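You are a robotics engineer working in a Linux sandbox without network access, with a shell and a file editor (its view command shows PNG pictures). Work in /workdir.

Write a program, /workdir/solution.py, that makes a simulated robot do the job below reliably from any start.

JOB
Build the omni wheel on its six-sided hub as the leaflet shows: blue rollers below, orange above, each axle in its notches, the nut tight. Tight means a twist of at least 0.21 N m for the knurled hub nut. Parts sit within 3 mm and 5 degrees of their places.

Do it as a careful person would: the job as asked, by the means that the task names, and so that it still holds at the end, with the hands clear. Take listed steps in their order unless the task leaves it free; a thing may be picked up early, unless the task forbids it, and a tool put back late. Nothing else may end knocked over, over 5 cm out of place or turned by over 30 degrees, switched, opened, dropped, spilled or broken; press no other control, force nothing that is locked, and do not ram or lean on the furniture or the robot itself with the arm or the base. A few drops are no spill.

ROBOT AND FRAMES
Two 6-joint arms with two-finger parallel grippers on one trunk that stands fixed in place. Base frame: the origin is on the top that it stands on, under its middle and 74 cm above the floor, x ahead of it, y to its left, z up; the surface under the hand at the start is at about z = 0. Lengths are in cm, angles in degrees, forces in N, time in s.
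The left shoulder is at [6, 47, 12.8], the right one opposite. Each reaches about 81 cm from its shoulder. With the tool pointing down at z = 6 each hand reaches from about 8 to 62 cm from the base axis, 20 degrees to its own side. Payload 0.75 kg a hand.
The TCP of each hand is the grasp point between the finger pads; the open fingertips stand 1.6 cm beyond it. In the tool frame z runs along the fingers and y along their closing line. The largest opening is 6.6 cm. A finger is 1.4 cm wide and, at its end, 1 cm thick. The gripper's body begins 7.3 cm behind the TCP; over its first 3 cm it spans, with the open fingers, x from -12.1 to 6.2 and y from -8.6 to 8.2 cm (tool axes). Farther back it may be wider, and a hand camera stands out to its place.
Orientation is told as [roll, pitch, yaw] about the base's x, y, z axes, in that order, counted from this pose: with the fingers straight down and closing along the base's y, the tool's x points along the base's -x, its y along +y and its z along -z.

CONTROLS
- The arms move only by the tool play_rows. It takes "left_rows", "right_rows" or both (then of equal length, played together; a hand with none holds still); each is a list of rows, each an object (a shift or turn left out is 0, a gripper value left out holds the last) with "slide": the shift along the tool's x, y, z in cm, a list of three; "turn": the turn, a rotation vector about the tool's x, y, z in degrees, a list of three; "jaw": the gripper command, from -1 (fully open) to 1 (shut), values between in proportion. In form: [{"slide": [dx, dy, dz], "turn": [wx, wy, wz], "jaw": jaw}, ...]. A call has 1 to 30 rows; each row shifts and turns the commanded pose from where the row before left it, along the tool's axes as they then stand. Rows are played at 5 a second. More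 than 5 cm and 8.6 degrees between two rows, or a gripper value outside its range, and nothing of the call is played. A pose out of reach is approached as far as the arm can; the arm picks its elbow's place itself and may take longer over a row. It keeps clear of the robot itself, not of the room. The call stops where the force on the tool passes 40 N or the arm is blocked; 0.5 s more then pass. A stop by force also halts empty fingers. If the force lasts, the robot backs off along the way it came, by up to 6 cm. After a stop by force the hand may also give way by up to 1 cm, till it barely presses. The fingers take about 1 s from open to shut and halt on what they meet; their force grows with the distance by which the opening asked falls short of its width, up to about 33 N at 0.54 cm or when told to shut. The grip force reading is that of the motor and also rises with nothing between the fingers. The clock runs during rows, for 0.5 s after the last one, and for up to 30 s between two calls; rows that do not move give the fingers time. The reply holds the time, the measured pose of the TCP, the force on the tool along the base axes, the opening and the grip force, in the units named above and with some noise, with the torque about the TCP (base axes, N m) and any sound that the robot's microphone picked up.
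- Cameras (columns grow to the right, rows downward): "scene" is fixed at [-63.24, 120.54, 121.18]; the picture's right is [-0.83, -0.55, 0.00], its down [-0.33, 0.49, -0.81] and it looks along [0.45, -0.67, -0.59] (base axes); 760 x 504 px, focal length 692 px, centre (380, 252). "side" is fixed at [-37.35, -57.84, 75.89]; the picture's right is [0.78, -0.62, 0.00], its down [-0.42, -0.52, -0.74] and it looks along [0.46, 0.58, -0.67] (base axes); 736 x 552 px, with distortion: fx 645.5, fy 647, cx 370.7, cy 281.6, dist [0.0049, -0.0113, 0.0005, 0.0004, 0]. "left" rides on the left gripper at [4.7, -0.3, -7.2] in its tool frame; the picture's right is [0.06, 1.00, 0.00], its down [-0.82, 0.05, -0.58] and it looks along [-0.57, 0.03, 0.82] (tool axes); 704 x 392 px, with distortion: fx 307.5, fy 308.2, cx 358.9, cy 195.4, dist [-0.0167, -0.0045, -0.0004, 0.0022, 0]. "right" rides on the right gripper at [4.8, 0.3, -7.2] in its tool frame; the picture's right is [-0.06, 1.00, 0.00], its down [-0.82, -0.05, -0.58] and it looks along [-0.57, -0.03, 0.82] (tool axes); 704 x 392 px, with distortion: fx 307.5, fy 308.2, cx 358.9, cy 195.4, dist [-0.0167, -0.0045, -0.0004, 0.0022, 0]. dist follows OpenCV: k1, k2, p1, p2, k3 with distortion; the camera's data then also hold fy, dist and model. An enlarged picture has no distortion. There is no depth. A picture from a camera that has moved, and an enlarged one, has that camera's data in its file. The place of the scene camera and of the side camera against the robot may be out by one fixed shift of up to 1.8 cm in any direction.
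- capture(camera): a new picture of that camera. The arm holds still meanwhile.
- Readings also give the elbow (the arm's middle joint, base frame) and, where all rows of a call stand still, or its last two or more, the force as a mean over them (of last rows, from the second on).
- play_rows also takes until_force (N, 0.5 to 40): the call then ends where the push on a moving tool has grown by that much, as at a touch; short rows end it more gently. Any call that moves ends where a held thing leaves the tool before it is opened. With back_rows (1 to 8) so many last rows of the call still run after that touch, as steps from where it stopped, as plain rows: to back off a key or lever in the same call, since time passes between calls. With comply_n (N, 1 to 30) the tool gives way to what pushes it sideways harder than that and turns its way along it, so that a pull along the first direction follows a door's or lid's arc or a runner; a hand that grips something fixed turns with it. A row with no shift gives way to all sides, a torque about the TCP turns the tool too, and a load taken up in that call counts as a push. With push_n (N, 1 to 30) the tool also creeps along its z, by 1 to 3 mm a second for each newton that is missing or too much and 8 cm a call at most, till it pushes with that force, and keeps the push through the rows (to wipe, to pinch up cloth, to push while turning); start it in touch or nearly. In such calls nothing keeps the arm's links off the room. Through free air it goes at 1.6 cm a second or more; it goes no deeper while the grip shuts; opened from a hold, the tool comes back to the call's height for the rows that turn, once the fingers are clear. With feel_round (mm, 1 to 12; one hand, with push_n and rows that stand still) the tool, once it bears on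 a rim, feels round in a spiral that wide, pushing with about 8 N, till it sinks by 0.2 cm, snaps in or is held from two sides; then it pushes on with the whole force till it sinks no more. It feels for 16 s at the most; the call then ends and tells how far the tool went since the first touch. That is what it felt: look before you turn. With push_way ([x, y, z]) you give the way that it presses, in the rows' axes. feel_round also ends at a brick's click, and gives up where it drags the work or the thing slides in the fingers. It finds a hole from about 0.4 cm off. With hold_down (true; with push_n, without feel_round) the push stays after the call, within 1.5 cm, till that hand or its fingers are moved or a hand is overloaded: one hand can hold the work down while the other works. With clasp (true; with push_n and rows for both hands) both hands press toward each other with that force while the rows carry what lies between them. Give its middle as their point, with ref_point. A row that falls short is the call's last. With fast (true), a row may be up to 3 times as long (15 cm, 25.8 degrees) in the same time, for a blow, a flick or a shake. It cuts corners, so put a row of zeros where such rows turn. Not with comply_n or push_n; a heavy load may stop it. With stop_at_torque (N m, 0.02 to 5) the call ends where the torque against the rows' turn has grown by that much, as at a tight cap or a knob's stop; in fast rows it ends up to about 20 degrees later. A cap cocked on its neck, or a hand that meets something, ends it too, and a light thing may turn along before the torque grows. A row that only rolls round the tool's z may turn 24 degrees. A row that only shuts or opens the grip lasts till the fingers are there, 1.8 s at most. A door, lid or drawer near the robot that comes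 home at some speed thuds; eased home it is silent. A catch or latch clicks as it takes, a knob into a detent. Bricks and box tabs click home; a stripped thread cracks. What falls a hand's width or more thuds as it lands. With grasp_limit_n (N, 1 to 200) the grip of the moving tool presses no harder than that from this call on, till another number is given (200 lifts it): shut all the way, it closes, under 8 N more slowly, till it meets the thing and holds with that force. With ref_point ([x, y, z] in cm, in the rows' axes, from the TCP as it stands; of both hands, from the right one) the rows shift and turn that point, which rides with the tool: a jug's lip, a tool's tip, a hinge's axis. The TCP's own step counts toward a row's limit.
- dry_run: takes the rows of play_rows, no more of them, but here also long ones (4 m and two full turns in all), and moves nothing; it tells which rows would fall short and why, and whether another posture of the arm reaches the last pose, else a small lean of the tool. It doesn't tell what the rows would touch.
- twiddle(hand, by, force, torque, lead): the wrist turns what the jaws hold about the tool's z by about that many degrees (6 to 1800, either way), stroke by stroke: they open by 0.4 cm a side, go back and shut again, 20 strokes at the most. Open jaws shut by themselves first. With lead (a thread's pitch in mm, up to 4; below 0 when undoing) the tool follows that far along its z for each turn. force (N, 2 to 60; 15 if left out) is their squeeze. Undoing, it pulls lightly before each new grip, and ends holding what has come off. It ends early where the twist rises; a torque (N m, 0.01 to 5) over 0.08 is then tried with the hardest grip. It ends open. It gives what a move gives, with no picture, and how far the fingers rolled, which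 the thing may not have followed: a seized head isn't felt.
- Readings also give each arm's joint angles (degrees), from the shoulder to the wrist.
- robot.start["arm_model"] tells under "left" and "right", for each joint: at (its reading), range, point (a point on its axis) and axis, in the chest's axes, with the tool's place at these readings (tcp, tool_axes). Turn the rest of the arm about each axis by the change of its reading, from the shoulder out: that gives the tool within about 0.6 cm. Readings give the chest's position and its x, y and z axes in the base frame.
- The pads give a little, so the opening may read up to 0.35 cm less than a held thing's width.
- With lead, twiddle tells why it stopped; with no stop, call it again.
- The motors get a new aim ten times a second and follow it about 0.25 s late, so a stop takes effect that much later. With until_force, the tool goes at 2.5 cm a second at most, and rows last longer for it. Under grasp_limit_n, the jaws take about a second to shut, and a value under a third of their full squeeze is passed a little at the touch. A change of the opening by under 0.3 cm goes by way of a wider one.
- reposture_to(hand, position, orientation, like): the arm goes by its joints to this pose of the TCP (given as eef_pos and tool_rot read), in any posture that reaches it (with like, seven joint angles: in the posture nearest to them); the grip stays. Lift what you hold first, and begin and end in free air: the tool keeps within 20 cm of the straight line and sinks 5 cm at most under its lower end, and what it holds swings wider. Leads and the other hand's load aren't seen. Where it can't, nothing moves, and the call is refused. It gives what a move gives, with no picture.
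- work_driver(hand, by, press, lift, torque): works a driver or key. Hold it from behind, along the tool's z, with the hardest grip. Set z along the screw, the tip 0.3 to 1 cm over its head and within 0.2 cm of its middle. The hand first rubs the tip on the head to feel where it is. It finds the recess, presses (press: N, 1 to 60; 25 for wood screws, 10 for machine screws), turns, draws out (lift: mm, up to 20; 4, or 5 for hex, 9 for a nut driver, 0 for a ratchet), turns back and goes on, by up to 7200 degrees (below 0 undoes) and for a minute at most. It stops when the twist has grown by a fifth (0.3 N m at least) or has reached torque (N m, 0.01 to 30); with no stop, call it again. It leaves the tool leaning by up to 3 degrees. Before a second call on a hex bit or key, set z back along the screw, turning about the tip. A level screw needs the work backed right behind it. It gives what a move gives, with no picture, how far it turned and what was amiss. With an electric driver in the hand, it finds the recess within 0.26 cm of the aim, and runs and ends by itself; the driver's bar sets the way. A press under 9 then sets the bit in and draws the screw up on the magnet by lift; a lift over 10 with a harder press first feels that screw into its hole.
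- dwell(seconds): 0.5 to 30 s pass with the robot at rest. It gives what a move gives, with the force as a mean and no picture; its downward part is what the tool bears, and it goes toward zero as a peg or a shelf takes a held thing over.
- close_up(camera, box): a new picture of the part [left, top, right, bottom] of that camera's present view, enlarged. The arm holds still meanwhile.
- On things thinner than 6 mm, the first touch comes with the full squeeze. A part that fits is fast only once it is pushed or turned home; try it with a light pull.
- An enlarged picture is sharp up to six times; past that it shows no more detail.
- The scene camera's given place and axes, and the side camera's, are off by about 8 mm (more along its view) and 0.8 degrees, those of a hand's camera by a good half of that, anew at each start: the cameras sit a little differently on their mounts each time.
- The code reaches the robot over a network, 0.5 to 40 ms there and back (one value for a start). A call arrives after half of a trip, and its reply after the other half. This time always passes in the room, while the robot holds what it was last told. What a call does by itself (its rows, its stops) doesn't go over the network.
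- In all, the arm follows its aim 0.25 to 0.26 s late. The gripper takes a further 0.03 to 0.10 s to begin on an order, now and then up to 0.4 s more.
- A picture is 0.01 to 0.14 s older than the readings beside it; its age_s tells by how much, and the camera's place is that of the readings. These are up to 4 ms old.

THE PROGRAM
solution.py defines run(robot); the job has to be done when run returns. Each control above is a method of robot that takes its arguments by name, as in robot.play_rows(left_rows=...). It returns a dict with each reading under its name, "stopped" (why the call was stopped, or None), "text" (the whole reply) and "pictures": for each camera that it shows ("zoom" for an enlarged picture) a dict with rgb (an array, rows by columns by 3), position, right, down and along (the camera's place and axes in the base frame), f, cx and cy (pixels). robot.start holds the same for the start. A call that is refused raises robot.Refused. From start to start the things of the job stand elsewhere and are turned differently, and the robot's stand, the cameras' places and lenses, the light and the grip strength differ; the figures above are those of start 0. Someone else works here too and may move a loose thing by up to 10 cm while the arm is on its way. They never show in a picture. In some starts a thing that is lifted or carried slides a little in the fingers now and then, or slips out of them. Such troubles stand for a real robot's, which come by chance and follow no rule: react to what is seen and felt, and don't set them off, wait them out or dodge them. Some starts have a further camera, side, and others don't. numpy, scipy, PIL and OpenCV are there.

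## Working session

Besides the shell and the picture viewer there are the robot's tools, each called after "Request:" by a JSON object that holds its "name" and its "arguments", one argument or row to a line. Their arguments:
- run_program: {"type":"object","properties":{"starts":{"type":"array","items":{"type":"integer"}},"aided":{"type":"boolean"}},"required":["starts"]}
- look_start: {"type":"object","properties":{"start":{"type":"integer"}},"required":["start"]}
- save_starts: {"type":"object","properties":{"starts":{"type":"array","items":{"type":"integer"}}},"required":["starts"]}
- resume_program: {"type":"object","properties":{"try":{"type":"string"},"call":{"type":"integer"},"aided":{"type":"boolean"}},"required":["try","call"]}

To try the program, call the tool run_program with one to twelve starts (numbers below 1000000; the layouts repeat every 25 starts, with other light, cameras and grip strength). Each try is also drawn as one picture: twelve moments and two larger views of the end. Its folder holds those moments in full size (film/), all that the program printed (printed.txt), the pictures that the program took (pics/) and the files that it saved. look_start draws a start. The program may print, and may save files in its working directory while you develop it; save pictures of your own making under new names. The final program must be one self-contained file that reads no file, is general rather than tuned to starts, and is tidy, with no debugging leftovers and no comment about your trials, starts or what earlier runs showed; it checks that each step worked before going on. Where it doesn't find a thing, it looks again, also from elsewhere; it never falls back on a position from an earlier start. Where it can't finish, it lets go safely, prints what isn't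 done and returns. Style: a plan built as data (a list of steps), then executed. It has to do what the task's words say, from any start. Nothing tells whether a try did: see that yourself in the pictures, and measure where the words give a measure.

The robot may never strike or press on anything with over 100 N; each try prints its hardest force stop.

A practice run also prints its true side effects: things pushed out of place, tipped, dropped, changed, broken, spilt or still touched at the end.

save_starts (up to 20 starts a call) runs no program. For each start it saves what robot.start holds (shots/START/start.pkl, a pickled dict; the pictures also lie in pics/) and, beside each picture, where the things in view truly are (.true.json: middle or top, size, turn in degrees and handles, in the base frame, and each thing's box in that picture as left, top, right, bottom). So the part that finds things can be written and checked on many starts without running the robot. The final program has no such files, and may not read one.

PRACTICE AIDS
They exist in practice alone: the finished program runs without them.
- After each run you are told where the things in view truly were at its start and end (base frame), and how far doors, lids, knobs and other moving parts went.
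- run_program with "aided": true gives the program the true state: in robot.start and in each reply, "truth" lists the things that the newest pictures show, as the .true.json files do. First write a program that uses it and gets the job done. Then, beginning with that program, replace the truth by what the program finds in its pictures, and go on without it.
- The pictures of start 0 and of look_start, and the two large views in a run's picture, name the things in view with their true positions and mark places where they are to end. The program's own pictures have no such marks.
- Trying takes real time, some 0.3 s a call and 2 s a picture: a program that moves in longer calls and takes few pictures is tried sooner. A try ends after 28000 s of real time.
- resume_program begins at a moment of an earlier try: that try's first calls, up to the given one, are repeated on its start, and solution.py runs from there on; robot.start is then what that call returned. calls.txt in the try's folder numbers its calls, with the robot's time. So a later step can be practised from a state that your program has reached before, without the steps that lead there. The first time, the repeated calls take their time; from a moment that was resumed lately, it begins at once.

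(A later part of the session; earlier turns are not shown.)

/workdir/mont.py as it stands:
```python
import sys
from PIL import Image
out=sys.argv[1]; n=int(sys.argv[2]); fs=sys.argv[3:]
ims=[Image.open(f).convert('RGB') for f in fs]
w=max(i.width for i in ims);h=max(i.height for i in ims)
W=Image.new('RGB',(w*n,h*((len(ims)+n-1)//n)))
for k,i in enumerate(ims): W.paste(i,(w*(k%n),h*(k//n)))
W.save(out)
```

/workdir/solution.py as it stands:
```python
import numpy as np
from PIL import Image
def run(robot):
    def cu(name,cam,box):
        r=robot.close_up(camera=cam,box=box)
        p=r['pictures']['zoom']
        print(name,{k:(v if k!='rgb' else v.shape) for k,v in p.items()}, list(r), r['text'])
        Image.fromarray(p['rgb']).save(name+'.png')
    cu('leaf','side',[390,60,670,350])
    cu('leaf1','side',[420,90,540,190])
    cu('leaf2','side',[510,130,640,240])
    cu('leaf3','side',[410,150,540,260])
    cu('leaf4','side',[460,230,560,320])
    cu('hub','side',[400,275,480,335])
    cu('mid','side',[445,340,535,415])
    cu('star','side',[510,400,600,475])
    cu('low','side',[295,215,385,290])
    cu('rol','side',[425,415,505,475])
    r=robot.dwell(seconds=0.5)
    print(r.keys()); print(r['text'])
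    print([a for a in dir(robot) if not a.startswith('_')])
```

View /workdir/v/a.png

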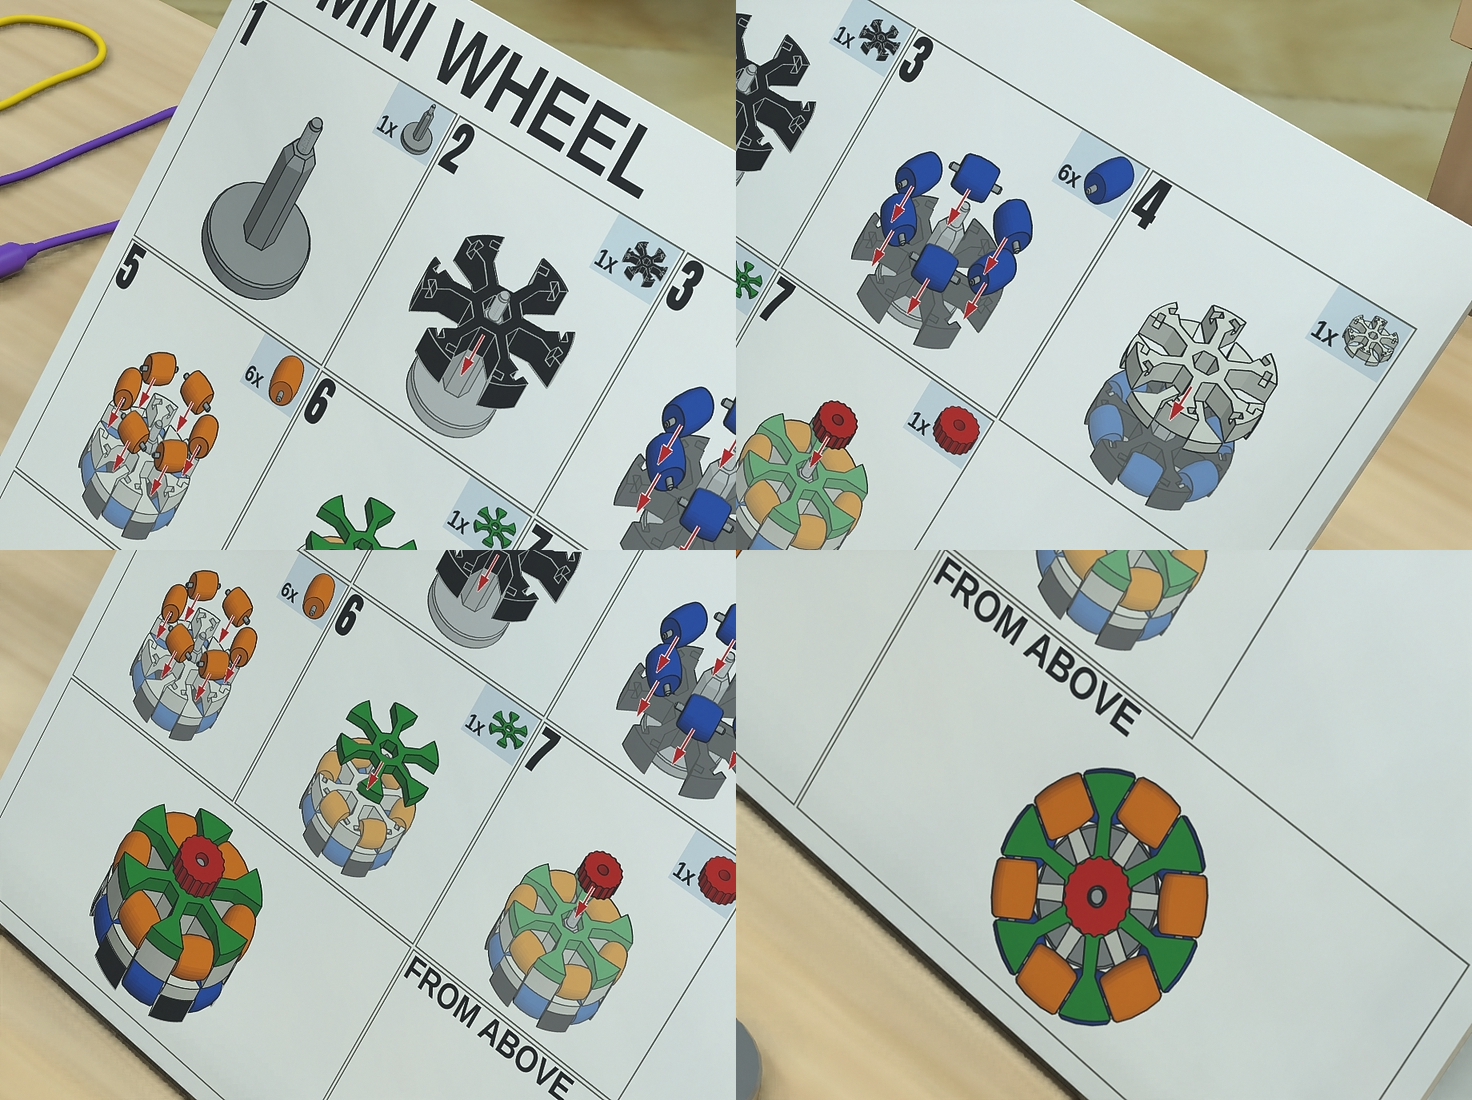

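View /workdir/v/b.png

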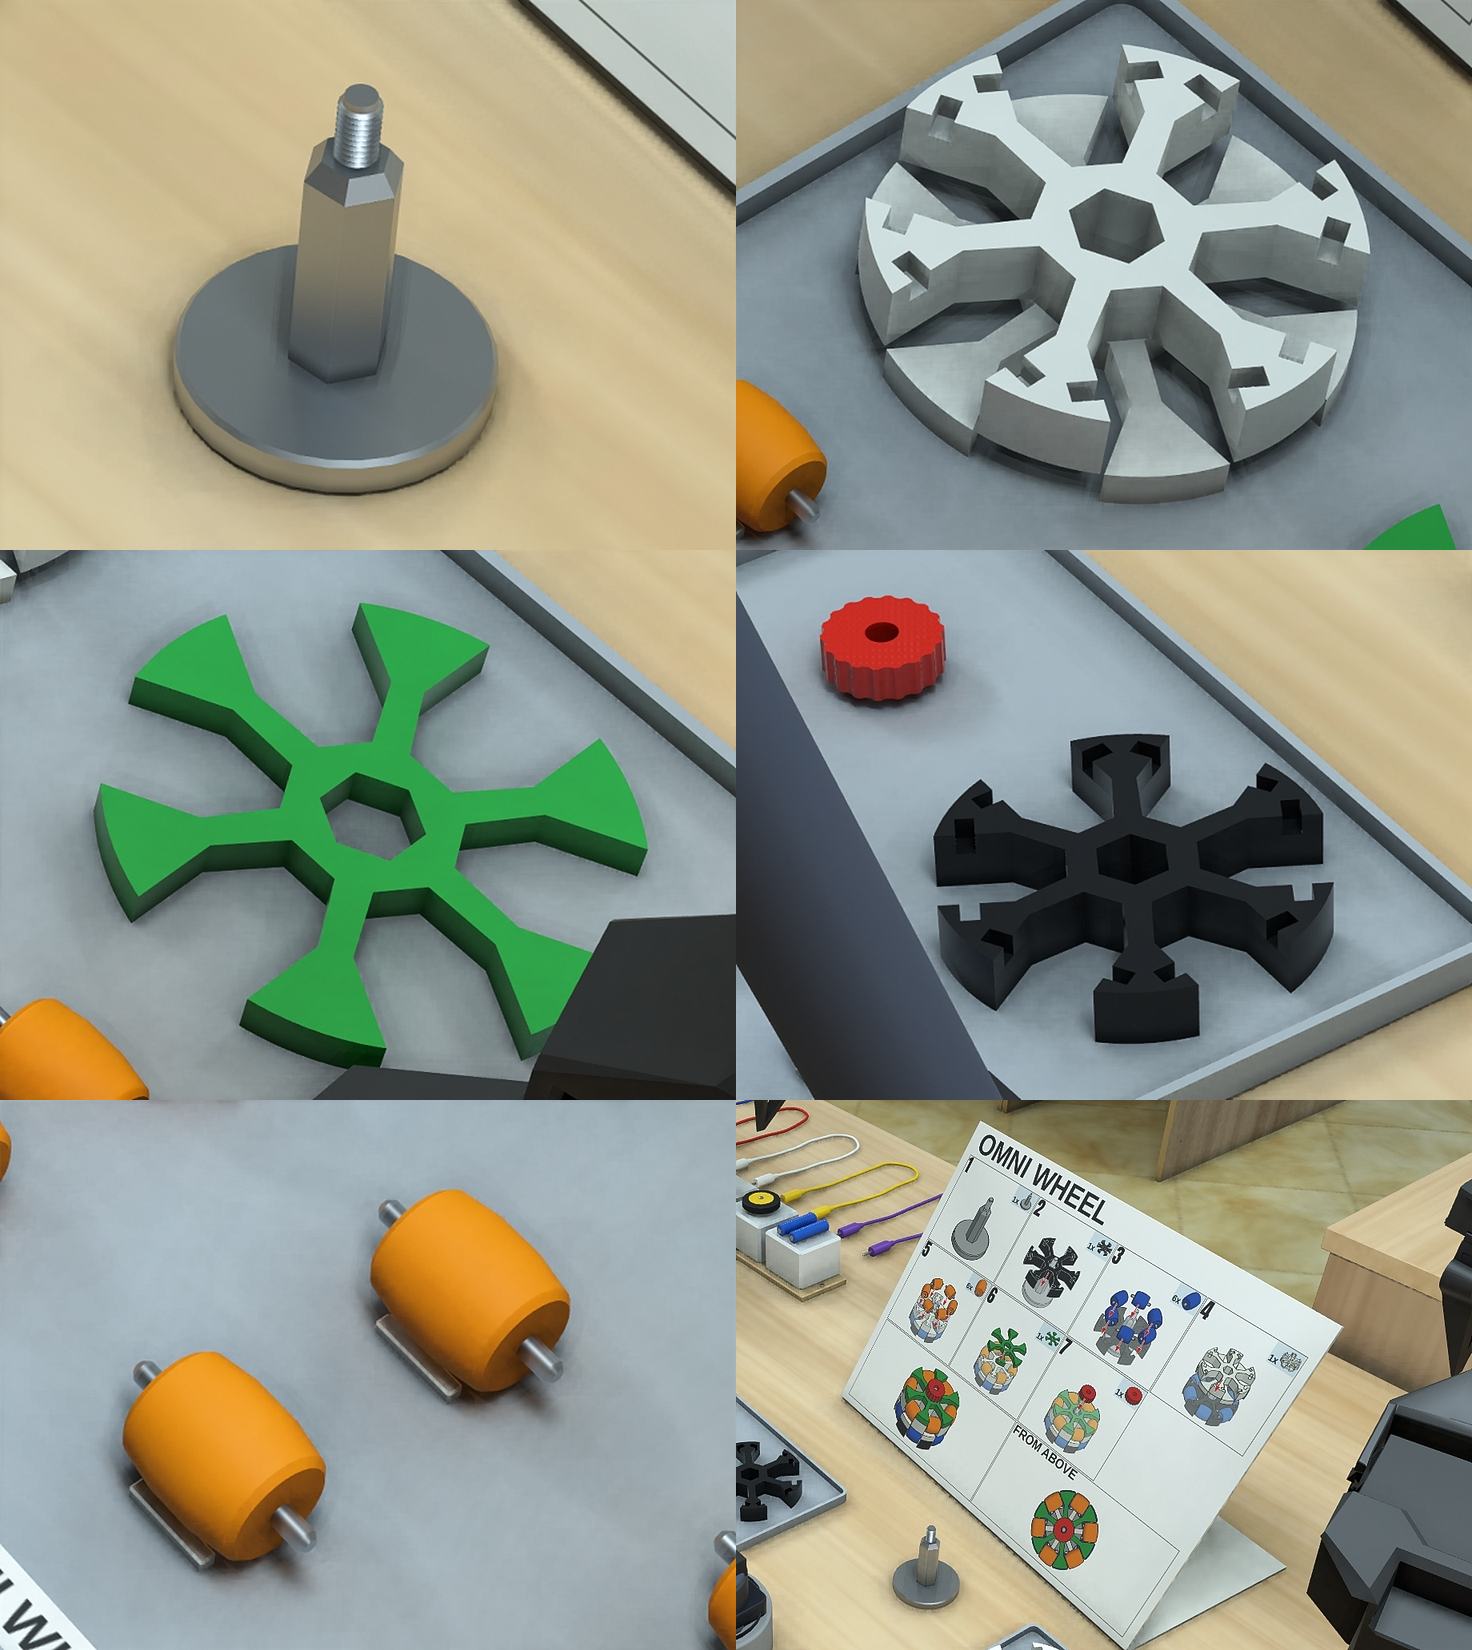

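```bash
cd /workdir; python3 mont.py v/a.png 2 shots/0/pics/000_scene.png shots/0/pics/000_side.png shots/1/pics/000_side.png shots/1/pics/000_left.png shots/21/pics/000_scene.png shots/21/pics/000_side.png
```

```text
(no output)
```

View /workdir/v/a.png

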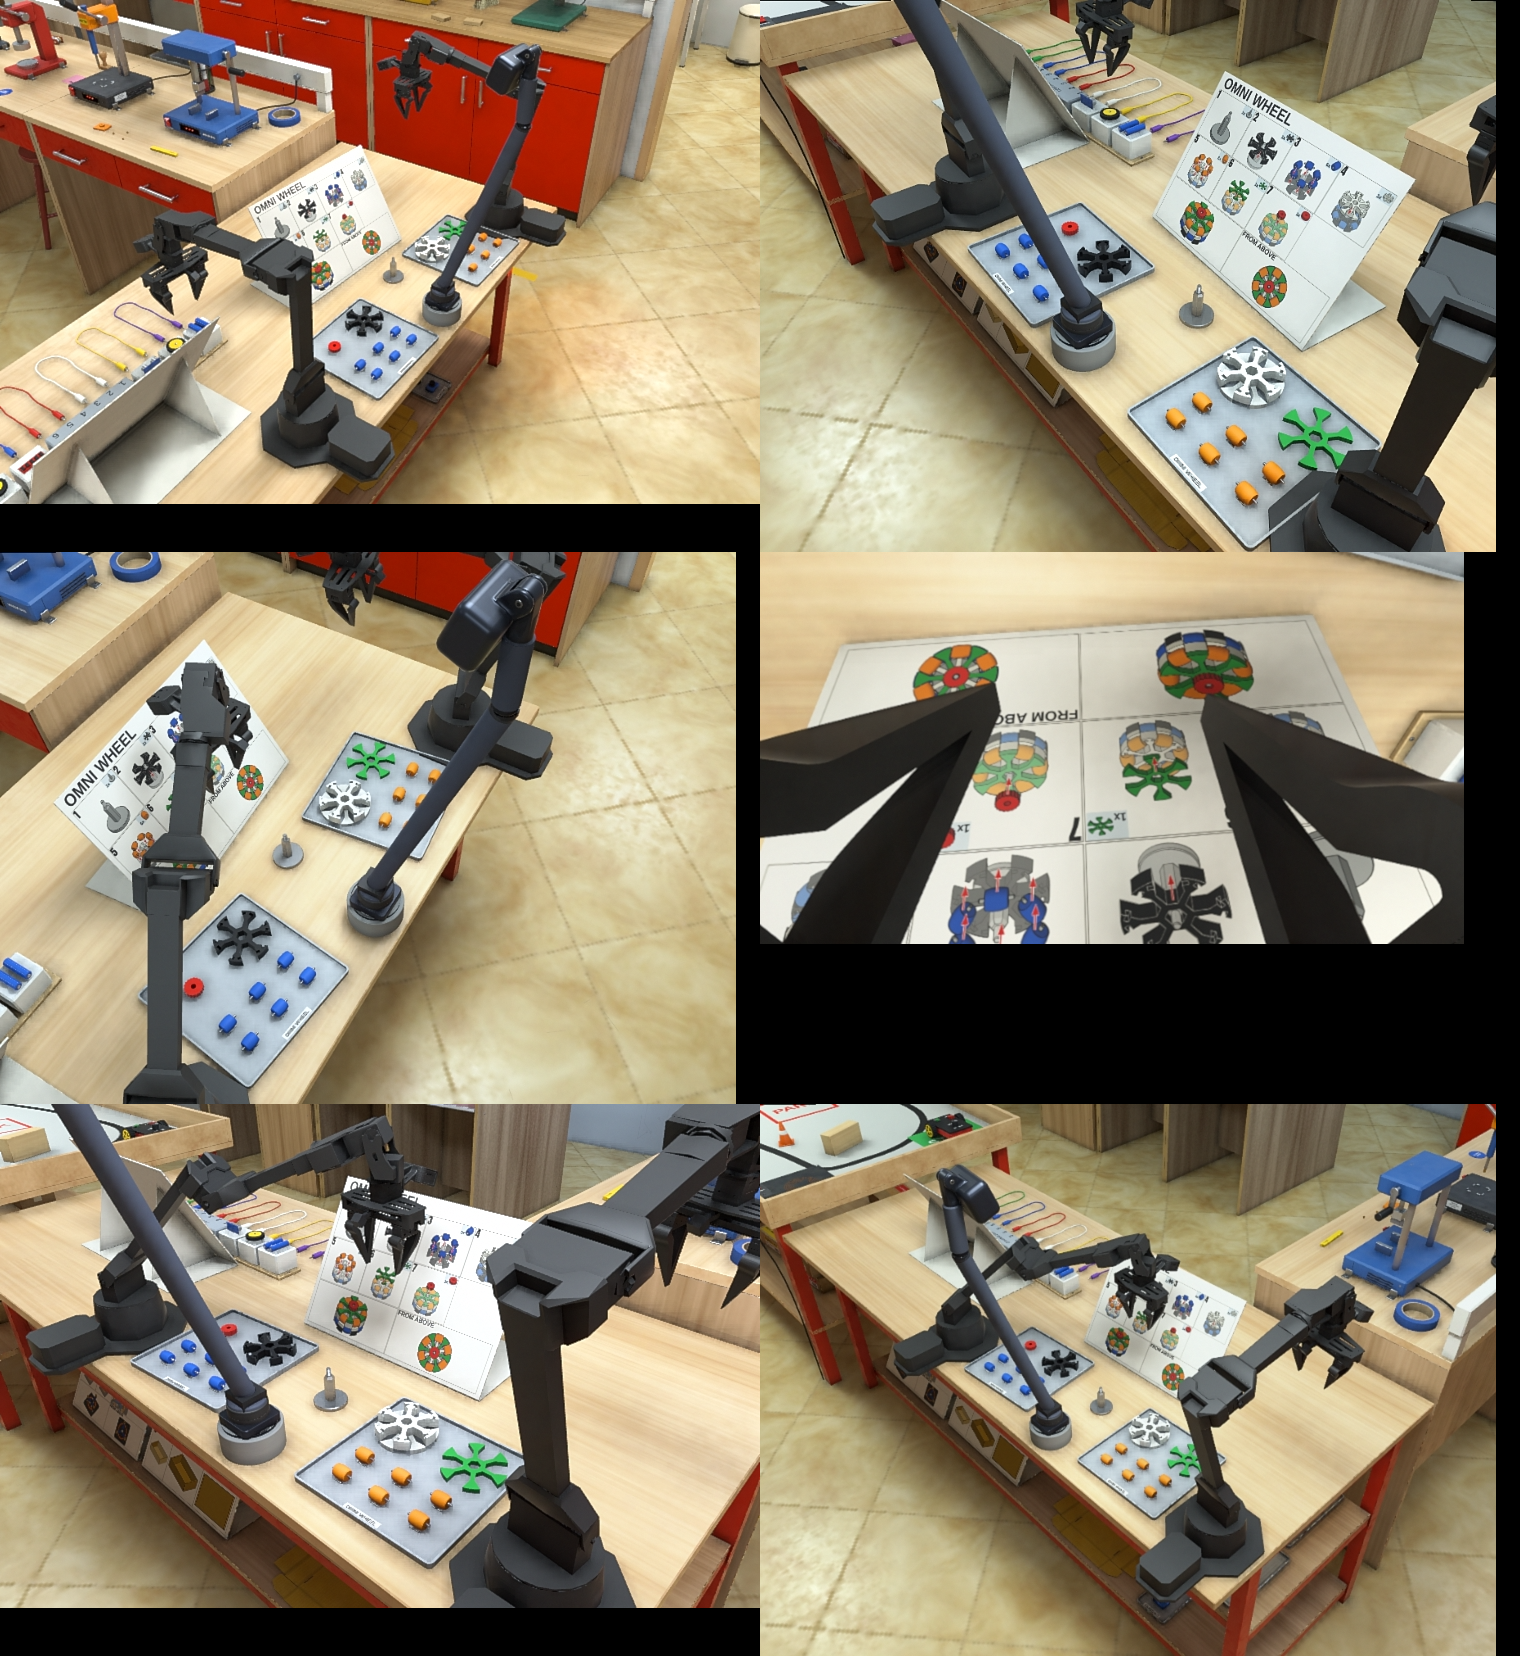

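```bash
cd /workdir; cat > tri.py <<'E'
import pickle,numpy as np
def ray(p,u,v):
    d=p['along']+p['right']*(u-p['cx'])/p['f']+p['down']*(v-p['cy'])/p.get('fy',p['f'])
    return p['position'],d/np.linalg.norm(d)
def tri(rs):
    A=sum(np.eye(3)-np.outer(d,d) for o,d in rs);b=sum((np.eye(3)-np.outer(d,d))@o for o,d in rs)
    return np.linalg.solve(A,b)
def atz(r,z): return r[0]+r[1]*(z-r[0][2])/r[1][2]
np.set_printoptions(precision=1,suppress=True)
P=pickle.load(open('shots/0/start.pkl','rb'))['pictures']
sc,si=P['scene'],P['side']
print('TL',tri([ray(sc,248,207),ray(si,464,71)]))
print('TR',tri([ray(sc,361,145),ray(si,654,180)]))
print('BR',tri([ray(sc,401,243),ray(si,543,349)]), atz(ray(si,543,349),0))
print('BL',atz(ray(si,393,216),0))
print('pole base',atz(ray(si,324,348),2))
print('pole knee',tri([ray(sc,523,128),ray(si,185,62)]))
P=pickle.load(open('shots/21/start.pkl','rb'))['pictures']
sc,si=P['scene'],P['side']
print('BR',atz(ray(sc,485,297),0),'BL',atz(ray(sc,305,222),0))
print('TL',tri([ray(sc,348,73),ray(si,360,140)]))
P=pickle.load(open('shots/1/start.pkl','rb'))['pictures']
sc,si=P['scene'],P['side']
print('BR',atz(ray(si,288,211),0),'BL',atz(ray(si,137,361),0), atz(ray(sc,572,337),0), atz(ray(sc,457,145),0))
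E
python3 tri.py
```

```text
TL [44.1 17.3 28. ]
TR [ 38.7 -24.1  28.8]
BR [ 24.2 -22.5   2.5] [ 26.4 -21.3   0. ]
BL [30.4 20.3  0. ]
pole base [-1.5 -1.2  2. ]
pole knee [-15.8  -7.9  54.8]
BR [ 33.5 -20.8   0. ] BL [29.3 20.5  0. ]
TL [38.2 16.6 29.2]
BR [ 33. -24.   0.] BL [37.1 19.2  0. ] [ 33.2 -23.    0. ] [29.5 19.4  0. ]
```

```bash
cd /workdir; mkdir -p dev; cat > dev/base.py <<'E'
import numpy as np, time, pickle
from scipy.spatial.transform import Rotation as Rot
from PIL import Image
np.set_printoptions(precision=2,suppress=True,linewidth=160)
R0=np.diag([-1.,1.,-1.])
def rpy(r): return Rot.from_euler('xyz',r,degrees=True).as_matrix()@R0
def torpy(R): return Rot.from_matrix(R@R0).as_euler('xyz',degrees=True)
class Arm:
    def __init__(s,robot,side):
        s.robot=robot;s.side=side;s.take(robot.start);s.cp=s.p.copy();s.cR=s.R.copy()
    def take(s,r):
        s.r=r;s.p=np.array(r[s.side+'_eef_pos']);s.R=rpy(r[s.side+'_tool_rot']);s.q=np.array(r[s.side+'_joint angles'])
    def rows(s,p,R,step=3.,ang=8.,jaw=None,hold=0):
        w=Rot.from_matrix(s.cR.T@R).as_rotvec()
        n=max(1,int(np.ceil(max(np.linalg.norm(p-s.cp)/step,np.degrees(np.linalg.norm(w))/ang))))
        out=[];d=(p-s.cp)/n;Rk=s.cR
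        for k in range(n):
            row={'slide':(Rk.T@d).tolist(),'turn':np.degrees(w/n).tolist()}
            if jaw is not None: row['jaw']=jaw
            out.append(row);Rk=Rk@Rot.from_rotvec(w/n).as_matrix()
        return out+[{'slide':[0,0,0]}]*hold
    def go(s,p,rot=None,step=3.,ang=8.,jaw=None,hold=0,say=True,**kw):
        p=np.array(p,float);R=s.cR if rot is None else (rpy(rot) if np.ndim(rot)==1 else rot)
        rows=s.rows(p,R,step,ang,jaw,hold)
        t=time.time()
        for k in range(0,len(rows),30):
            r=s.robot.play_rows(**{s.side+'_rows':rows[k:k+30]},**kw)
        s.cp,s.cR=p,R;s.take(r)
        if say: print(s.side,'cmd',p,torpy(R),'err',s.p-p,np.degrees(Rot.from_matrix(s.R@R.T).as_rotvec()),'F',r[s.side+'_wrist_force'],'w',r[s.side+'_gripper_width'],'q',s.q,r['stopped'],list(r['pictures']),'%.1f %.1fs'%(r['clock'],time.time()-t))
        return r
LOG=[]
def shot(robot,arm,name,box=None,cam=None):
    cam=cam or arm.side
    t=time.time()
    if box is None: r=robot.capture(camera=cam);p=r['pictures'][cam]
    else: r=robot.close_up(camera=cam,box=box);p=r['pictures']['zoom']
    Image.fromarray(p['rgb']).save(name+'.png')
    pickle.dump(dict(pic=p,read={k:v for k,v in arm.r.items() if k!='pictures'},truth=r.get('truth')),open(name+'.pkl','wb'))
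    print('shot',name,'%.1fs'%(time.time()-t),p['rgb'].shape,p['f'])
    return p
E
cat > dev/e1.py <<'E'
def run(robot):
    L=Arm(robot,'left');Rr=Arm(robot,'right')
    r=L.go([30,40,25],[0,0,-30]);print(r['text'])
    L.go([14.5,22,20],[0,0,-90])
    shot(robot,L,'l0')
    L.go([14.5,16,12],[0,0,-90])
    shot(robot,L,'l1')
    L.go([14.5,16,12],hold=3)
    for k in range(5): L.go(L.cp+[0.1,0,0])
    for k in range(8): L.go(L.cp+[-0.1,0,0])
    for k in range(5): L.go(L.cp+[0,0.1,0])
    for k in range(8): L.go(L.cp+[0,-0.1,0])
    for k in range(5): L.go(L.cp+[0,0,0.1])
    for k in range(8): L.go(L.cp+[0,0,-0.1])
    L.go([14.5,13.9,7],[0,0,-90])
    shot(robot,L,'l2');shot(robot,L,'l2z',[176,0,528,196])
    L.go(L.cp,jaw=0,hold=4);shot(robot,L,'l3')
    L.go(L.cp,jaw=1,hold=4);shot(robot,L,'l4')
    shot(robot,L,'l4s',[230,100,450,290],'side')
    Rr.go([15,-25,20],[0,0,90]);shot(robot,Rr,'r0')
    Rr.go([15,-21.1,8],[0,0,90]);shot(robot,Rr,'r1');shot(robot,Rr,'r1z',[176,0,528,196])
    shot(robot,L,'r1s',None,'side');shot(robot,L,'r1c',None,'scene')
E
cat dev/base.py dev/e1.py > solution.py
```

```text
(no output)
```

Request:
{"name": "run_program", "arguments": {
  "starts": [0]
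}}

```text
start 0: the program ran to its end; ended at 46 s after 60 calls; force stops 0; side effects: none; picture: runs/005_start0/film.png
truly, at the start (base frame, cm): six-sided hub middle [18.5, -5.9, 3.5], turned -114.0 degrees; lower carrier middle [14.5, 13.9, 1.2], turned -93.0 degrees; middle carrier middle [15.0, -21.1, 1.6], turned -93.0 degrees; star cover middle [14.5, -33.7, 0.8], turned -93.0 degrees; blue roller middle [1.6, 27.5, 1.5], turned -93.0 degrees; blue roller middle [1.2, 20.5, 1.5], turned -93.0 degrees; blue roller middle [0.8, 13.5, 1.5], turned -93.0 degrees; blue roller middle [6.4, 27.2, 1.5], turned -93.0 degrees; blue roller middle [6.0, 20.2, 1.5], turned -93.0 degrees; blue roller middle [5.6, 13.2, 1.5], turned -93.0 degrees; orange roller middle [1.5, -19.8, 1.5], turned -93.0 degrees; orange roller middle [1.2, -26.8, 1.5], turned -93.0 degrees; orange roller middle [0.8, -33.8, 1.5], turned -93.0 degrees; orange roller middle [6.3, -20.0, 1.5], turned -93.0 degrees; orange roller middle [6.0, -27.0, 1.5], turned -93.0 degrees; orange roller middle [5.6, -34.0, 1.5], turned -93.0 degrees
truly, at the end (base frame, cm): six-sided hub middle [18.5, -5.9, 3.5], turned -114.0 degrees; lower carrier middle [14.5, 13.9, 1.2], turned -93.0 degrees; middle carrier middle [15.0, -21.1, 1.6], turned -93.0 degrees; star cover middle [14.5, -33.7, 0.8], turned -93.0 degrees; blue roller middle [1.6, 27.5, 1.5], turned -93.0 degrees; blue roller middle [1.2, 20.5, 1.5], turned -93.0 degrees; blue roller middle [0.8, 13.5, 1.5], turned -93.0 degrees; blue roller middle [6.4, 27.2, 1.5], turned -93.0 degrees; blue roller middle [6.0, 20.2, 1.5], turned -93.0 degrees; blue roller middle [5.6, 13.2, 1.5], turned -93.0 degrees; orange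 roller middle [1.5, -19.8, 1.5], turned -93.0 degrees; orange roller middle [1.2, -26.8, 1.5], turned -93.0 degrees; orange roller middle [0.8, -33.8, 1.5], turned -93.0 degrees; orange roller middle [6.3, -20.0, 1.5], turned -93.0 degrees; orange roller middle [6.0, -27.0, 1.5], turned -93.0 degrees; orange roller middle [5.6, -34.0, 1.5], turned -93.0 degrees
0.3, 3.6, -1.3] w 6.62 q [ 75.2  -2.9   0.  115.   -1.   68.9 -14.6] None [] 29.7 0.7s
left cmd [14.2 15.7 12.3] [  0.   0. -90.] err [ 0.32  0.54 -0.51] [ 1.1  -0.7  -0.01] F [0.0, 2.2, -0.8] w 6.62 q [ 75.2  -2.9   0.  115.   -1.   68.8 -14.6] None [] 30.4 0.6s
left cmd [14.2 15.7 12.2] [  0.   0. -90.] err [ 0.31  0.48 -0.42] [ 0.9  -0.7  -0.01] F [-0.3, 2.9, 0.7] w 6.62 q [ 75.2  -2.8   0.  115.   -1.   68.6 -14.5] None [] 31.1 0.5s
left cmd [14.2 15.7 12.1] [  0.   0. -90.] err [ 0.33  0.37 -0.32] [ 0.7 -0.8 -0. ] F [-0.7, 2.1, 0.6] w 6.62 q [ 75.2  -2.8   0.  115.   -1.   68.4 -14.5] None [] 31.9 0.7s
left cmd [14.2 15.7 12. ] [  0.   0. -90.] err [ 0.32  0.31 -0.26] [ 0.5 -0.8 -0. ] F [0.0, 1.7, 0.6] w 6.62 q [ 75.2  -2.8   0.  115.   -1.   68.2 -14.5] None [] 32.6 0.6s
left cmd [14.2 15.7 11.9] [  0.   0. -90.] err [ 0.33  0.29 -0.16] [ 0.5 -0.8 -0. ] F [0.2, 0.6, 2.1] w 6.62 q [ 75.2  -2.8   0.  115.   -1.   68.1 -14.5] None [] 33.3 1.3s
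left cmd [14.2 15.7 11.8] [  0.   0. -90.] err [ 0.37  0.22 -0.08] [ 0.4 -0.9 -0. ] F [-0.4, 0.7, 1.5] w 6.62 q [ 75.2  -2.7   0.  115.   -1.   67.9 -14.5] None [] 34.0 0.6s
left cmd [14.2 15.7 11.7] [  0.   0. -90.] err [0.37 0.2  0.01] [ 0.3 -0.9 -0.1] F [0.7, -0.3, 1.2] w 6.62 q [ 75.2  -2.7   0.  115.   -1.   67.8 -14.5] None [] 34.7 0.7s
left cmd [14.5 13.9  7. ] [  0.   0. -90.] err [0.5  0.3  0.08] [ 0.2 -0.9 -0. ] F [1.3, -0.2, 2.9] w 6.62 q [ 75.2   4.3   0.  116.2  -1.1  59.6 -14.3] None [] 35.6 0.8s
shot l2 1.2s (392, 704, 3) 307.5
shot l2z 1.3s (390, 704, 3) 603.3
left cmd [14.5 13.9  7. ] [  0.   0. -90.] err [ 0.45  0.29 -0.08] [ 0.3 -0.9 -0. ] F [1.2, -1.7, 1.6] w 3.3 q [ 75.3   4.5   0.  116.3  -1.1  59.3 -14.1] None [] 37.9 1.3s
shot l3 1.5s (392, 704, 3) 307.5
left cmd [14.5 13.9  7. ] [  0.   0. -90.] err [ 0.44  0.32 -0.1 ] [ 0.4 -1.   0.1] F [0.3, 1.3, 0.5] w 0.0 q [ 75.3   4.5   0.  116.4  -1.2  59.3 -14. ] None [] 40.0 1.5s
shot l4 1.2s (392, 704, 3) 307.5
shot l4s 1.5s (550, 736, 3) 1873.8
right cmd [ 15. -25.  20.] [ 0.  0. 90.] err [ 0.27 -0.07  0.24] [ 0.2 -0.9 -0.6] F [0.2, 1.0, 1.8] w 6.59 q [ 67.7 -23.1   0.  117.9  -0.8  84.7 -21.6] None [] 43.3 2.2s
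shot r0 1.9s (392, 704, 3) 307.5
right cmd [ 15.  -21.1   8. ] [ 0.  0. 90.] err [0.52 0.05 0.25] [ 0.2 -1.  -0.1] F [0.8, 0.5, 2.8] w 6.59 q [ 70.5  -8.3   0.  128.6  -1.   59.3 -18.9] None [] 45.0 1.2s
shot r1 1.3s (392, 704, 3) 307.5
shot r1z 1.2s (390, 704, 3) 603.3
shot r1s 1.6s (552, 736, 3) 645.5
shot r1c 1.4s (504, 760, 3) 692.4
```

```bash
cd /workdir/runs/005_start0; cut -c1-190 printed.txt | head -68;  python3 ../../mont.py ../../v/a.png 2 l0.png l1.png l2.png l2z.png l3.png l4.png r1.png r1z.png; python3 ../../mont.py ../../v/b.png 2 l4s.png r1s.png r1c.png
```

```text
left cmd [30. 40. 25.] [  0.   0. -30.] err [ 0.29  0.12 -0.09] [ 0.3  -0.29  0.5 ] F [3.0, 0.3, 0.8] w 6.62 q [ 16.1 -20.2   0.  106.6  -0.4  93.4 -13.4] None [] 1.6 1.1s
clock: 1.6
left_eef_pos: [30.29, 40.12, 24.91]
left_tool_rot: [0.4, -0.1, -29.5]
left_wrist_force: [3.0, 0.3, 0.8]
left_moment: [-0.03, -0.01, 0.04]
left_gripper_width: 6.62
left_gripper_force: 0.1
left_joint angles: [16.1, -20.2, 0.0, 106.6, -0.4, 93.4, -13.4]
left_elbow: [1.37, 47.97, 42.8]
right_eef_pos: [33.23, -38.8, 33.2]
right_tool_rot: [-0.2, 1.0, -0.1]
right_wrist_force: [-1.8, -1.3, -1.1]
right_moment: [-0.03, -0.05, -0.01]
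right_gripper_width: 6.59
right_gripper_force: 0.0
right_joint angles: [16.7, -10.4, 0.0, 81.4, 0.1, 110.0, 16.7]
right_elbow: [6.58, -46.91, 43.49]
left joints allow a turn about the tool's z of: [160.0, -180.0]
chest position: [-0.0, 0.0, 12.8]
chest axes: [[1.0, 0.0, 0.0], [0.0, 1.0, 0.0], [0.0, 0.0, 1.0]]
left cmd [14.5 22.  20. ] [  0.   0. -90.] err [ 0.07  0.6  -0.6 ] [ 1.4  -0.59  0.79] F [-1.4, 2.5, -2.3] w 6.62 q [ 71.4 -17.7   0.  115.1  -1.   83.9 -17.7] None [] 3.9 1.5s
shot l0 1.6s (392, 704, 3) 307.5
left cmd [14.5 16.  12. ] [  0.   0. -90.] err [ 0.35  0.48 -0.36] [ 0.8  -0.8  -0.01] F [0.6, 0.9, 0.3] w 6.62 q [ 74.4  -3.2   0.  115.7  -1.   68.1 -15.3] None [] 5.4 1.2s
shot l1 1.6s (392, 704, 3) 307.5
left cmd [14.5 16.  12. ] [  0.   0. -90.] err [ 0.35  0.44 -0.39] [ 0.7 -0.8 -0. ] F [0.8, 1.6, 1.3] w 6.62 q [ 74.4  -3.2   0.  115.7  -1.   68.  -15.2] None [] 6.9 1.1s
left cmd [14.6 16.  12. ] [  0.   0. -90.] err [ 0.26  0.45 -0.41] [ 0.8  -0.8  -0.01] F [0.4, 3.2, -0.3] w 6.62 q [ 74.4  -3.1   0.  115.7  -1.   68.  -15.2] None [] 7.6 0.5s
left cmd [14.7 16.  12. ] [  0.   0. -90.] err [ 0.17  0.44 -0.47] [ 0.9  -0.7  -0.01] F [-0.6, 2.8, -1.4] w 6.62 q [ 74.4  -2.9   0.  115.7  -1.   68.  -15.2] None [] 8.3 0.5s
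left cmd [14.8 16.  12. ] [  0.   0. -90.] err [ 0.07  0.42 -0.47] [ 0.9  -0.7  -0.01] F [-1.1, 2.4, -0.2] w 6.62 q [ 74.4  -2.9   0.  115.6  -1.   68.  -15.2] None [] 9.0 0.5s
left cmd [14.9 16.  12. ] [  0.   0. -90.] err [-0.02  0.41 -0.5 ] [ 0.9  -0.7  -0.01] F [-2.0, 4.1, -0.9] w 6.62 q [ 74.4  -2.9   0.  115.6  -1.   68.  -15.3] None [] 9.7 0.5s
left cmd [15. 16. 12.] [  0.   0. -90.] err [-0.04  0.42 -0.51] [ 0.9  -0.7  -0.01] F [-1.9, 2.7, -1.3] w 6.62 q [ 74.2  -2.9   0.  115.6  -1.   68.  -15.4] None [] 10.5 0.5s
left cmd [14.9 16.  12. ] [  0.   0. -90.] err [ 0.06  0.43 -0.52] [ 1.   -0.7  -0.01] F [-0.7, 2.9, -1.0] w 6.62 q [ 74.2  -2.8   0.  115.6  -1.   68.1 -15.4] None [] 11.2 1.3s
left cmd [14.8 16.  12. ] [  0.   0. -90.] err [ 0.16  0.42 -0.52] [ 1.   -0.7  -0.01] F [-1.1, 2.7, -0.9] w 6.62 q [ 74.2  -2.8   0.  115.5  -1.   68.1 -15.4] None [] 11.9 0.5s
left cmd [14.7 16.  12. ] [  0.   0. -90.] err [ 0.26  0.41 -0.51] [ 1.   -0.7  -0.01] F [-0.5, 1.3, -0.5] w 6.62 q [ 74.2  -2.8   0.  115.5  -1.   68.1 -15.4] None [] 12.6 0.5s
left cmd [14.6 16.  12. ] [  0.   0. -90.] err [ 0.36  0.41 -0.51] [ 1.   -0.7  -0.01] F [0.7, 0.0, -1.0] w 6.62 q [ 74.3  -2.8   0.  115.5  -1.   68.1 -15.4] None [] 13.3 0.6s
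left cmd [14.5 16.  12. ] [  0.   0. -90.] err [ 0.39  0.36 -0.5 ] [ 1.   -0.7  -0.01] F [0.7, 1.0, -0.5] w 6.62 q [ 74.4  -2.8   0.  115.5  -1.   68.1 -15.2] None [] 14.0 0.5s
left cmd [14.4 16.  12. ] [  0.   0. -90.] err [ 0.37  0.36 -0.51] [ 1.   -0.7  -0.01] F [0.7, 1.0, -0.3] w 6.62 q [ 74.6  -2.8   0.  115.5  -1.   68.1 -15.1] None [] 14.8 0.5s
left cmd [14.3 16.  12. ] [  0.   0. -90.] err [ 0.44  0.35 -0.51] [ 1.   -0.7  -0.01] F [1.5, -0.9, 0.2] w 6.62 q [ 74.7  -2.8   0.  115.5  -1.   68.1 -15. ] None [] 15.5 0.5s
left cmd [14.2 16.  12. ] [  0.   0. -90.] err [ 0.41  0.3  -0.48] [ 1.   -0.7  -0.01] F [0.8, -0.7, 0.3] w 6.62 q [ 74.9  -2.8   0.  115.5  -1.   68.1 -14.7] None [] 16.2 0.5s
left cmd [14.2 16.1 12. ] [  0.   0. -90.] err [ 0.4   0.2  -0.48] [ 1.   -0.7  -0.01] F [1.0, -2.5, 0.2] w 6.62 q [ 75.   -2.8   0.  115.5  -1.   68.1 -14.7] None [] 16.9 1.1s
left cmd [14.2 16.2 12. ] [  0.   0. -90.] err [ 0.38  0.19 -0.56] [ 1.1  -0.7  -0.01] F [1.1, -5.3, 0.7] w 6.62 q [ 75.   -2.8   0.  115.7  -1.   68.1 -14.7] None [] 17.6 0.6s
left cmd [14.2 16.3 12. ] [  0.   0. -90.] err [ 0.3   0.18 -0.62] [ 1.1  -0.7  -0.01] F [0.5, -3.0, 0.0] w 6.62 q [ 75.   -2.9   0.  115.9  -1.   67.9 -14.7] None [] 18.3 0.6s
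left cmd [14.2 16.4 12. ] [  0.   0. -90.] err [ 0.33  0.13 -0.58] [ 1.   -0.7  -0.01] F [1.6, -5.2, -0.1] w 6.62 q [ 75.   -3.1   0.  116.1  -1.   67.9 -14.7] None [] 19.0 0.5s
left cmd [14.2 16.5 12. ] [  0.   0. -90.] err [ 0.33  0.04 -0.58] [ 1.   -0.7  -0.01] F [1.7, -4.6, -0.2] w 6.62 q [ 75.   -3.1   0.  116.1  -1.   67.9 -14.7] None [] 19.7 0.5s
left cmd [14.2 16.4 12. ] [  0.   0. -90.] err [ 0.32  0.15 -0.58] [ 1.   -0.7  -0.01] F [2.6, -3.9, -0.1] w 6.62 q [ 75.   -3.2   0.  116.1  -1.   67.9 -14.7] None [] 20.4 0.5s
left cmd [14.2 16.3 12. ] [  0.   0. -90.] err [ 0.32  0.26 -0.58] [ 1.   -0.7  -0.01] F [0.5, -2.2, -0.7] w 6.62 q [ 75.   -3.2   0.  116.1  -1.   67.9 -14.7] None [] 21.2 0.5s
left cmd [14.2 16.2 12. ] [  0.   0. -90.] err [ 0.32  0.36 -0.58] [ 1.   -0.7  -0.01] F [0.6, 0.5, -0.6] w 6.62 q [ 75.   -3.2   0.  116.1  -1.   67.9 -14.7] None [] 21.9 0.5s
left cmd [14.2 16.1 12. ] [  0.   0. -90.] err [ 0.32  0.46 -0.58] [ 1.   -0.7  -0.01] F [-0.7, 1.3, -0.1] w 6.62 q [ 75.   -3.2   0.  116.1  -1.   67.9 -14.7] None [] 22.6 1.1s
left cmd [14.2 16.  12. ] [  0.   0. -90.] err [ 0.31  0.55 -0.57] [ 1.   -0.7  -0.01] F [0.9, 1.2, -1.3] w 6.62 q [ 75.   -3.2   0.  116.1  -1.   67.9 -14.7] None [] 23.3 0.5s
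left cmd [14.2 15.9 12. ] [  0.   0. -90.] err [ 0.28  0.63 -0.58] [ 1.   -0.7  -0.01] F [-0.1, 4.7, -0.8] w 6.62 q [ 75.1  -3.1   0.  116.1  -1.   67.9 -14.6] None [] 24.0 0.5s
left cmd [14.2 15.8 12. ] [  0.   0. -90.] err [ 0.3   0.6  -0.61] [ 1.   -0.7  -0.01] F [0.1, 4.2, -0.6] w 6.62 q [ 75.1  -2.9   0.  115.9  -1.   67.9 -14.6] None [] 24.7 0.5s
left cmd [14.2 15.7 12. ] [  0.   0. -90.] err [ 0.31  0.64 -0.57] [ 1.   -0.7  -0.01] F [-0.8, 4.3, -0.9] w 6.62 q [ 75.1  -2.9   0.  115.7  -1.   68.  -14.6] None [] 25.4 0.5s
left cmd [14.2 15.7 12.1] [  0.   0. -90.] err [ 0.3   0.63 -0.64] [ 1.   -0.7  -0.01] F [-0.1, 5.0, -1.3] w 6.62 q [ 75.1  -2.9   0.  115.7  -1.   68.  -14.6] None [] 26.1 0.5s
left cmd [14.2 15.7 12.2] [  0.   0. -90.] err [ 0.28  0.62 -0.67] [ 1.   -0.7  -0.01] F [-0.5, 4.2, -1.8] w 6.62 q [ 75.1  -2.9   0.  115.6  -1.   68.2 -14.6] None [] 26.9 0.8s
left cmd [14.2 15.7 12.3] [  0.   0. -90.] err [ 0.28  0.64 -0.72] [ 1.1  -0.7  -0.01] F [-0.2, 3.8, -1.8] w 6.62 q [ 75.1  -2.9   0.  115.4  -1.   68.4 -14.6] None [] 27.6 1.3s
left cmd [14.2 15.7 12.4] [  0.   0. -90.] err [ 0.29  0.56 -0.68] [ 1.1  -0.7  -0.01] F [-0.2, 3.4, -1.3] w 6.62 q [ 75.1  -2.9   0.  115.1  -1.   68.7 -14.6] None [] 28.3 0.8s
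left cmd [14.2 15.7 12.5] [  0.   0. -90.] err [ 0.28  0.58 -0.74] [ 1.2  -0.6  -0.01] F [-0.7, 3.1, -2.3] w 6.62 q [ 75.2  -2.9   0.  115.1  -1.   68.9 -14.6] None [] 29.0 0.8s
left cmd [14.2 15.7 12.4] [  0.   0. -90.] err [ 0.28  0.57 -0.63] [ 1.2  -0.6  -0.01] F [-0.3, 3.6, -1.3] w 6.62 q [ 75.2  -2.9   0.  115.   -1.   68.9 -14.6] None [] 29.7 0.7s
left cmd [14.2 15.7 12.3] [  0.   0. -90.] err [ 0.32  0.54 -0.51] [ 1.1  -0.7  -0.01] F [0.0, 2.2, -0.8] w 6.62 q [ 75.2  -2.9   0.  115.   -1.   68.8 -14.6] None [] 30.4 0.6s
left cmd [14.2 15.7 12.2] [  0.   0. -90.] err [ 0.31  0.48 -0.42] [ 0.9  -0.7  -0.01] F [-0.3, 2.9, 0.7] w 6.62 q [ 75.2  -2.8   0.  115.   -1.   68.6 -14.5] None [] 31.1 0.5s
left cmd [14.2 15.7 12.1] [  0.   0. -90.] err [ 0.33  0.37 -0.32] [ 0.7 -0.8 -0. ] F [-0.7, 2.1, 0.6] w 6.62 q [ 75.2  -2.8   0.  115.   -1.   68.4 -14.5] None [] 31.9 0.7s
left cmd [14.2 15.7 12. ] [  0.   0. -90.] err [ 0.32  0.31 -0.26] [ 0.5 -0.8 -0. ] F [0.0, 1.7, 0.6] w 6.62 q [ 75.2  -2.8   0.  115.   -1.   68.2 -14.5] None [] 32.6 0.6s
left cmd [14.2 15.7 11.9] [  0.   0. -90.] err [ 0.33  0.29 -0.16] [ 0.5 -0.8 -0. ] F [0.2, 0.6, 2.1] w 6.62 q [ 75.2  -2.8   0.  115.   -1.   68.1 -14.5] None [] 33.3 1.3s
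left cmd [14.2 15.7 11.8] [  0.   0. -90.] err [ 0.37  0.22 -0.08] [ 0.4 -0.9 -0. ] F [-0.4, 0.7, 1.5] w 6.62 q [ 75.2  -2.7   0.  115.   -1.   67.9 -14.5] None [] 34.0 0.6s
left cmd [14.2 15.7 11.7] [  0.   0. -90.] err [0.37 0.2  0.01] [ 0.3 -0.9 -0.1] F [0.7, -0.3, 1.2] w 6.62 q [ 75.2  -2.7   0.  115.   -1.   67.8 -14.5] None [] 34.7 0.7s
left cmd [14.5 13.9  7. ] [  0.   0. -90.] err [0.5  0.3  0.08] [ 0.2 -0.9 -0. ] F [1.3, -0.2, 2.9] w 6.62 q [ 75.2   4.3   0.  116.2  -1.1  59.6 -14.3] None [] 35.6 0.8s
shot l2 1.2s (392, 704, 3) 307.5
shot l2z 1.3s (390, 704, 3) 603.3
```

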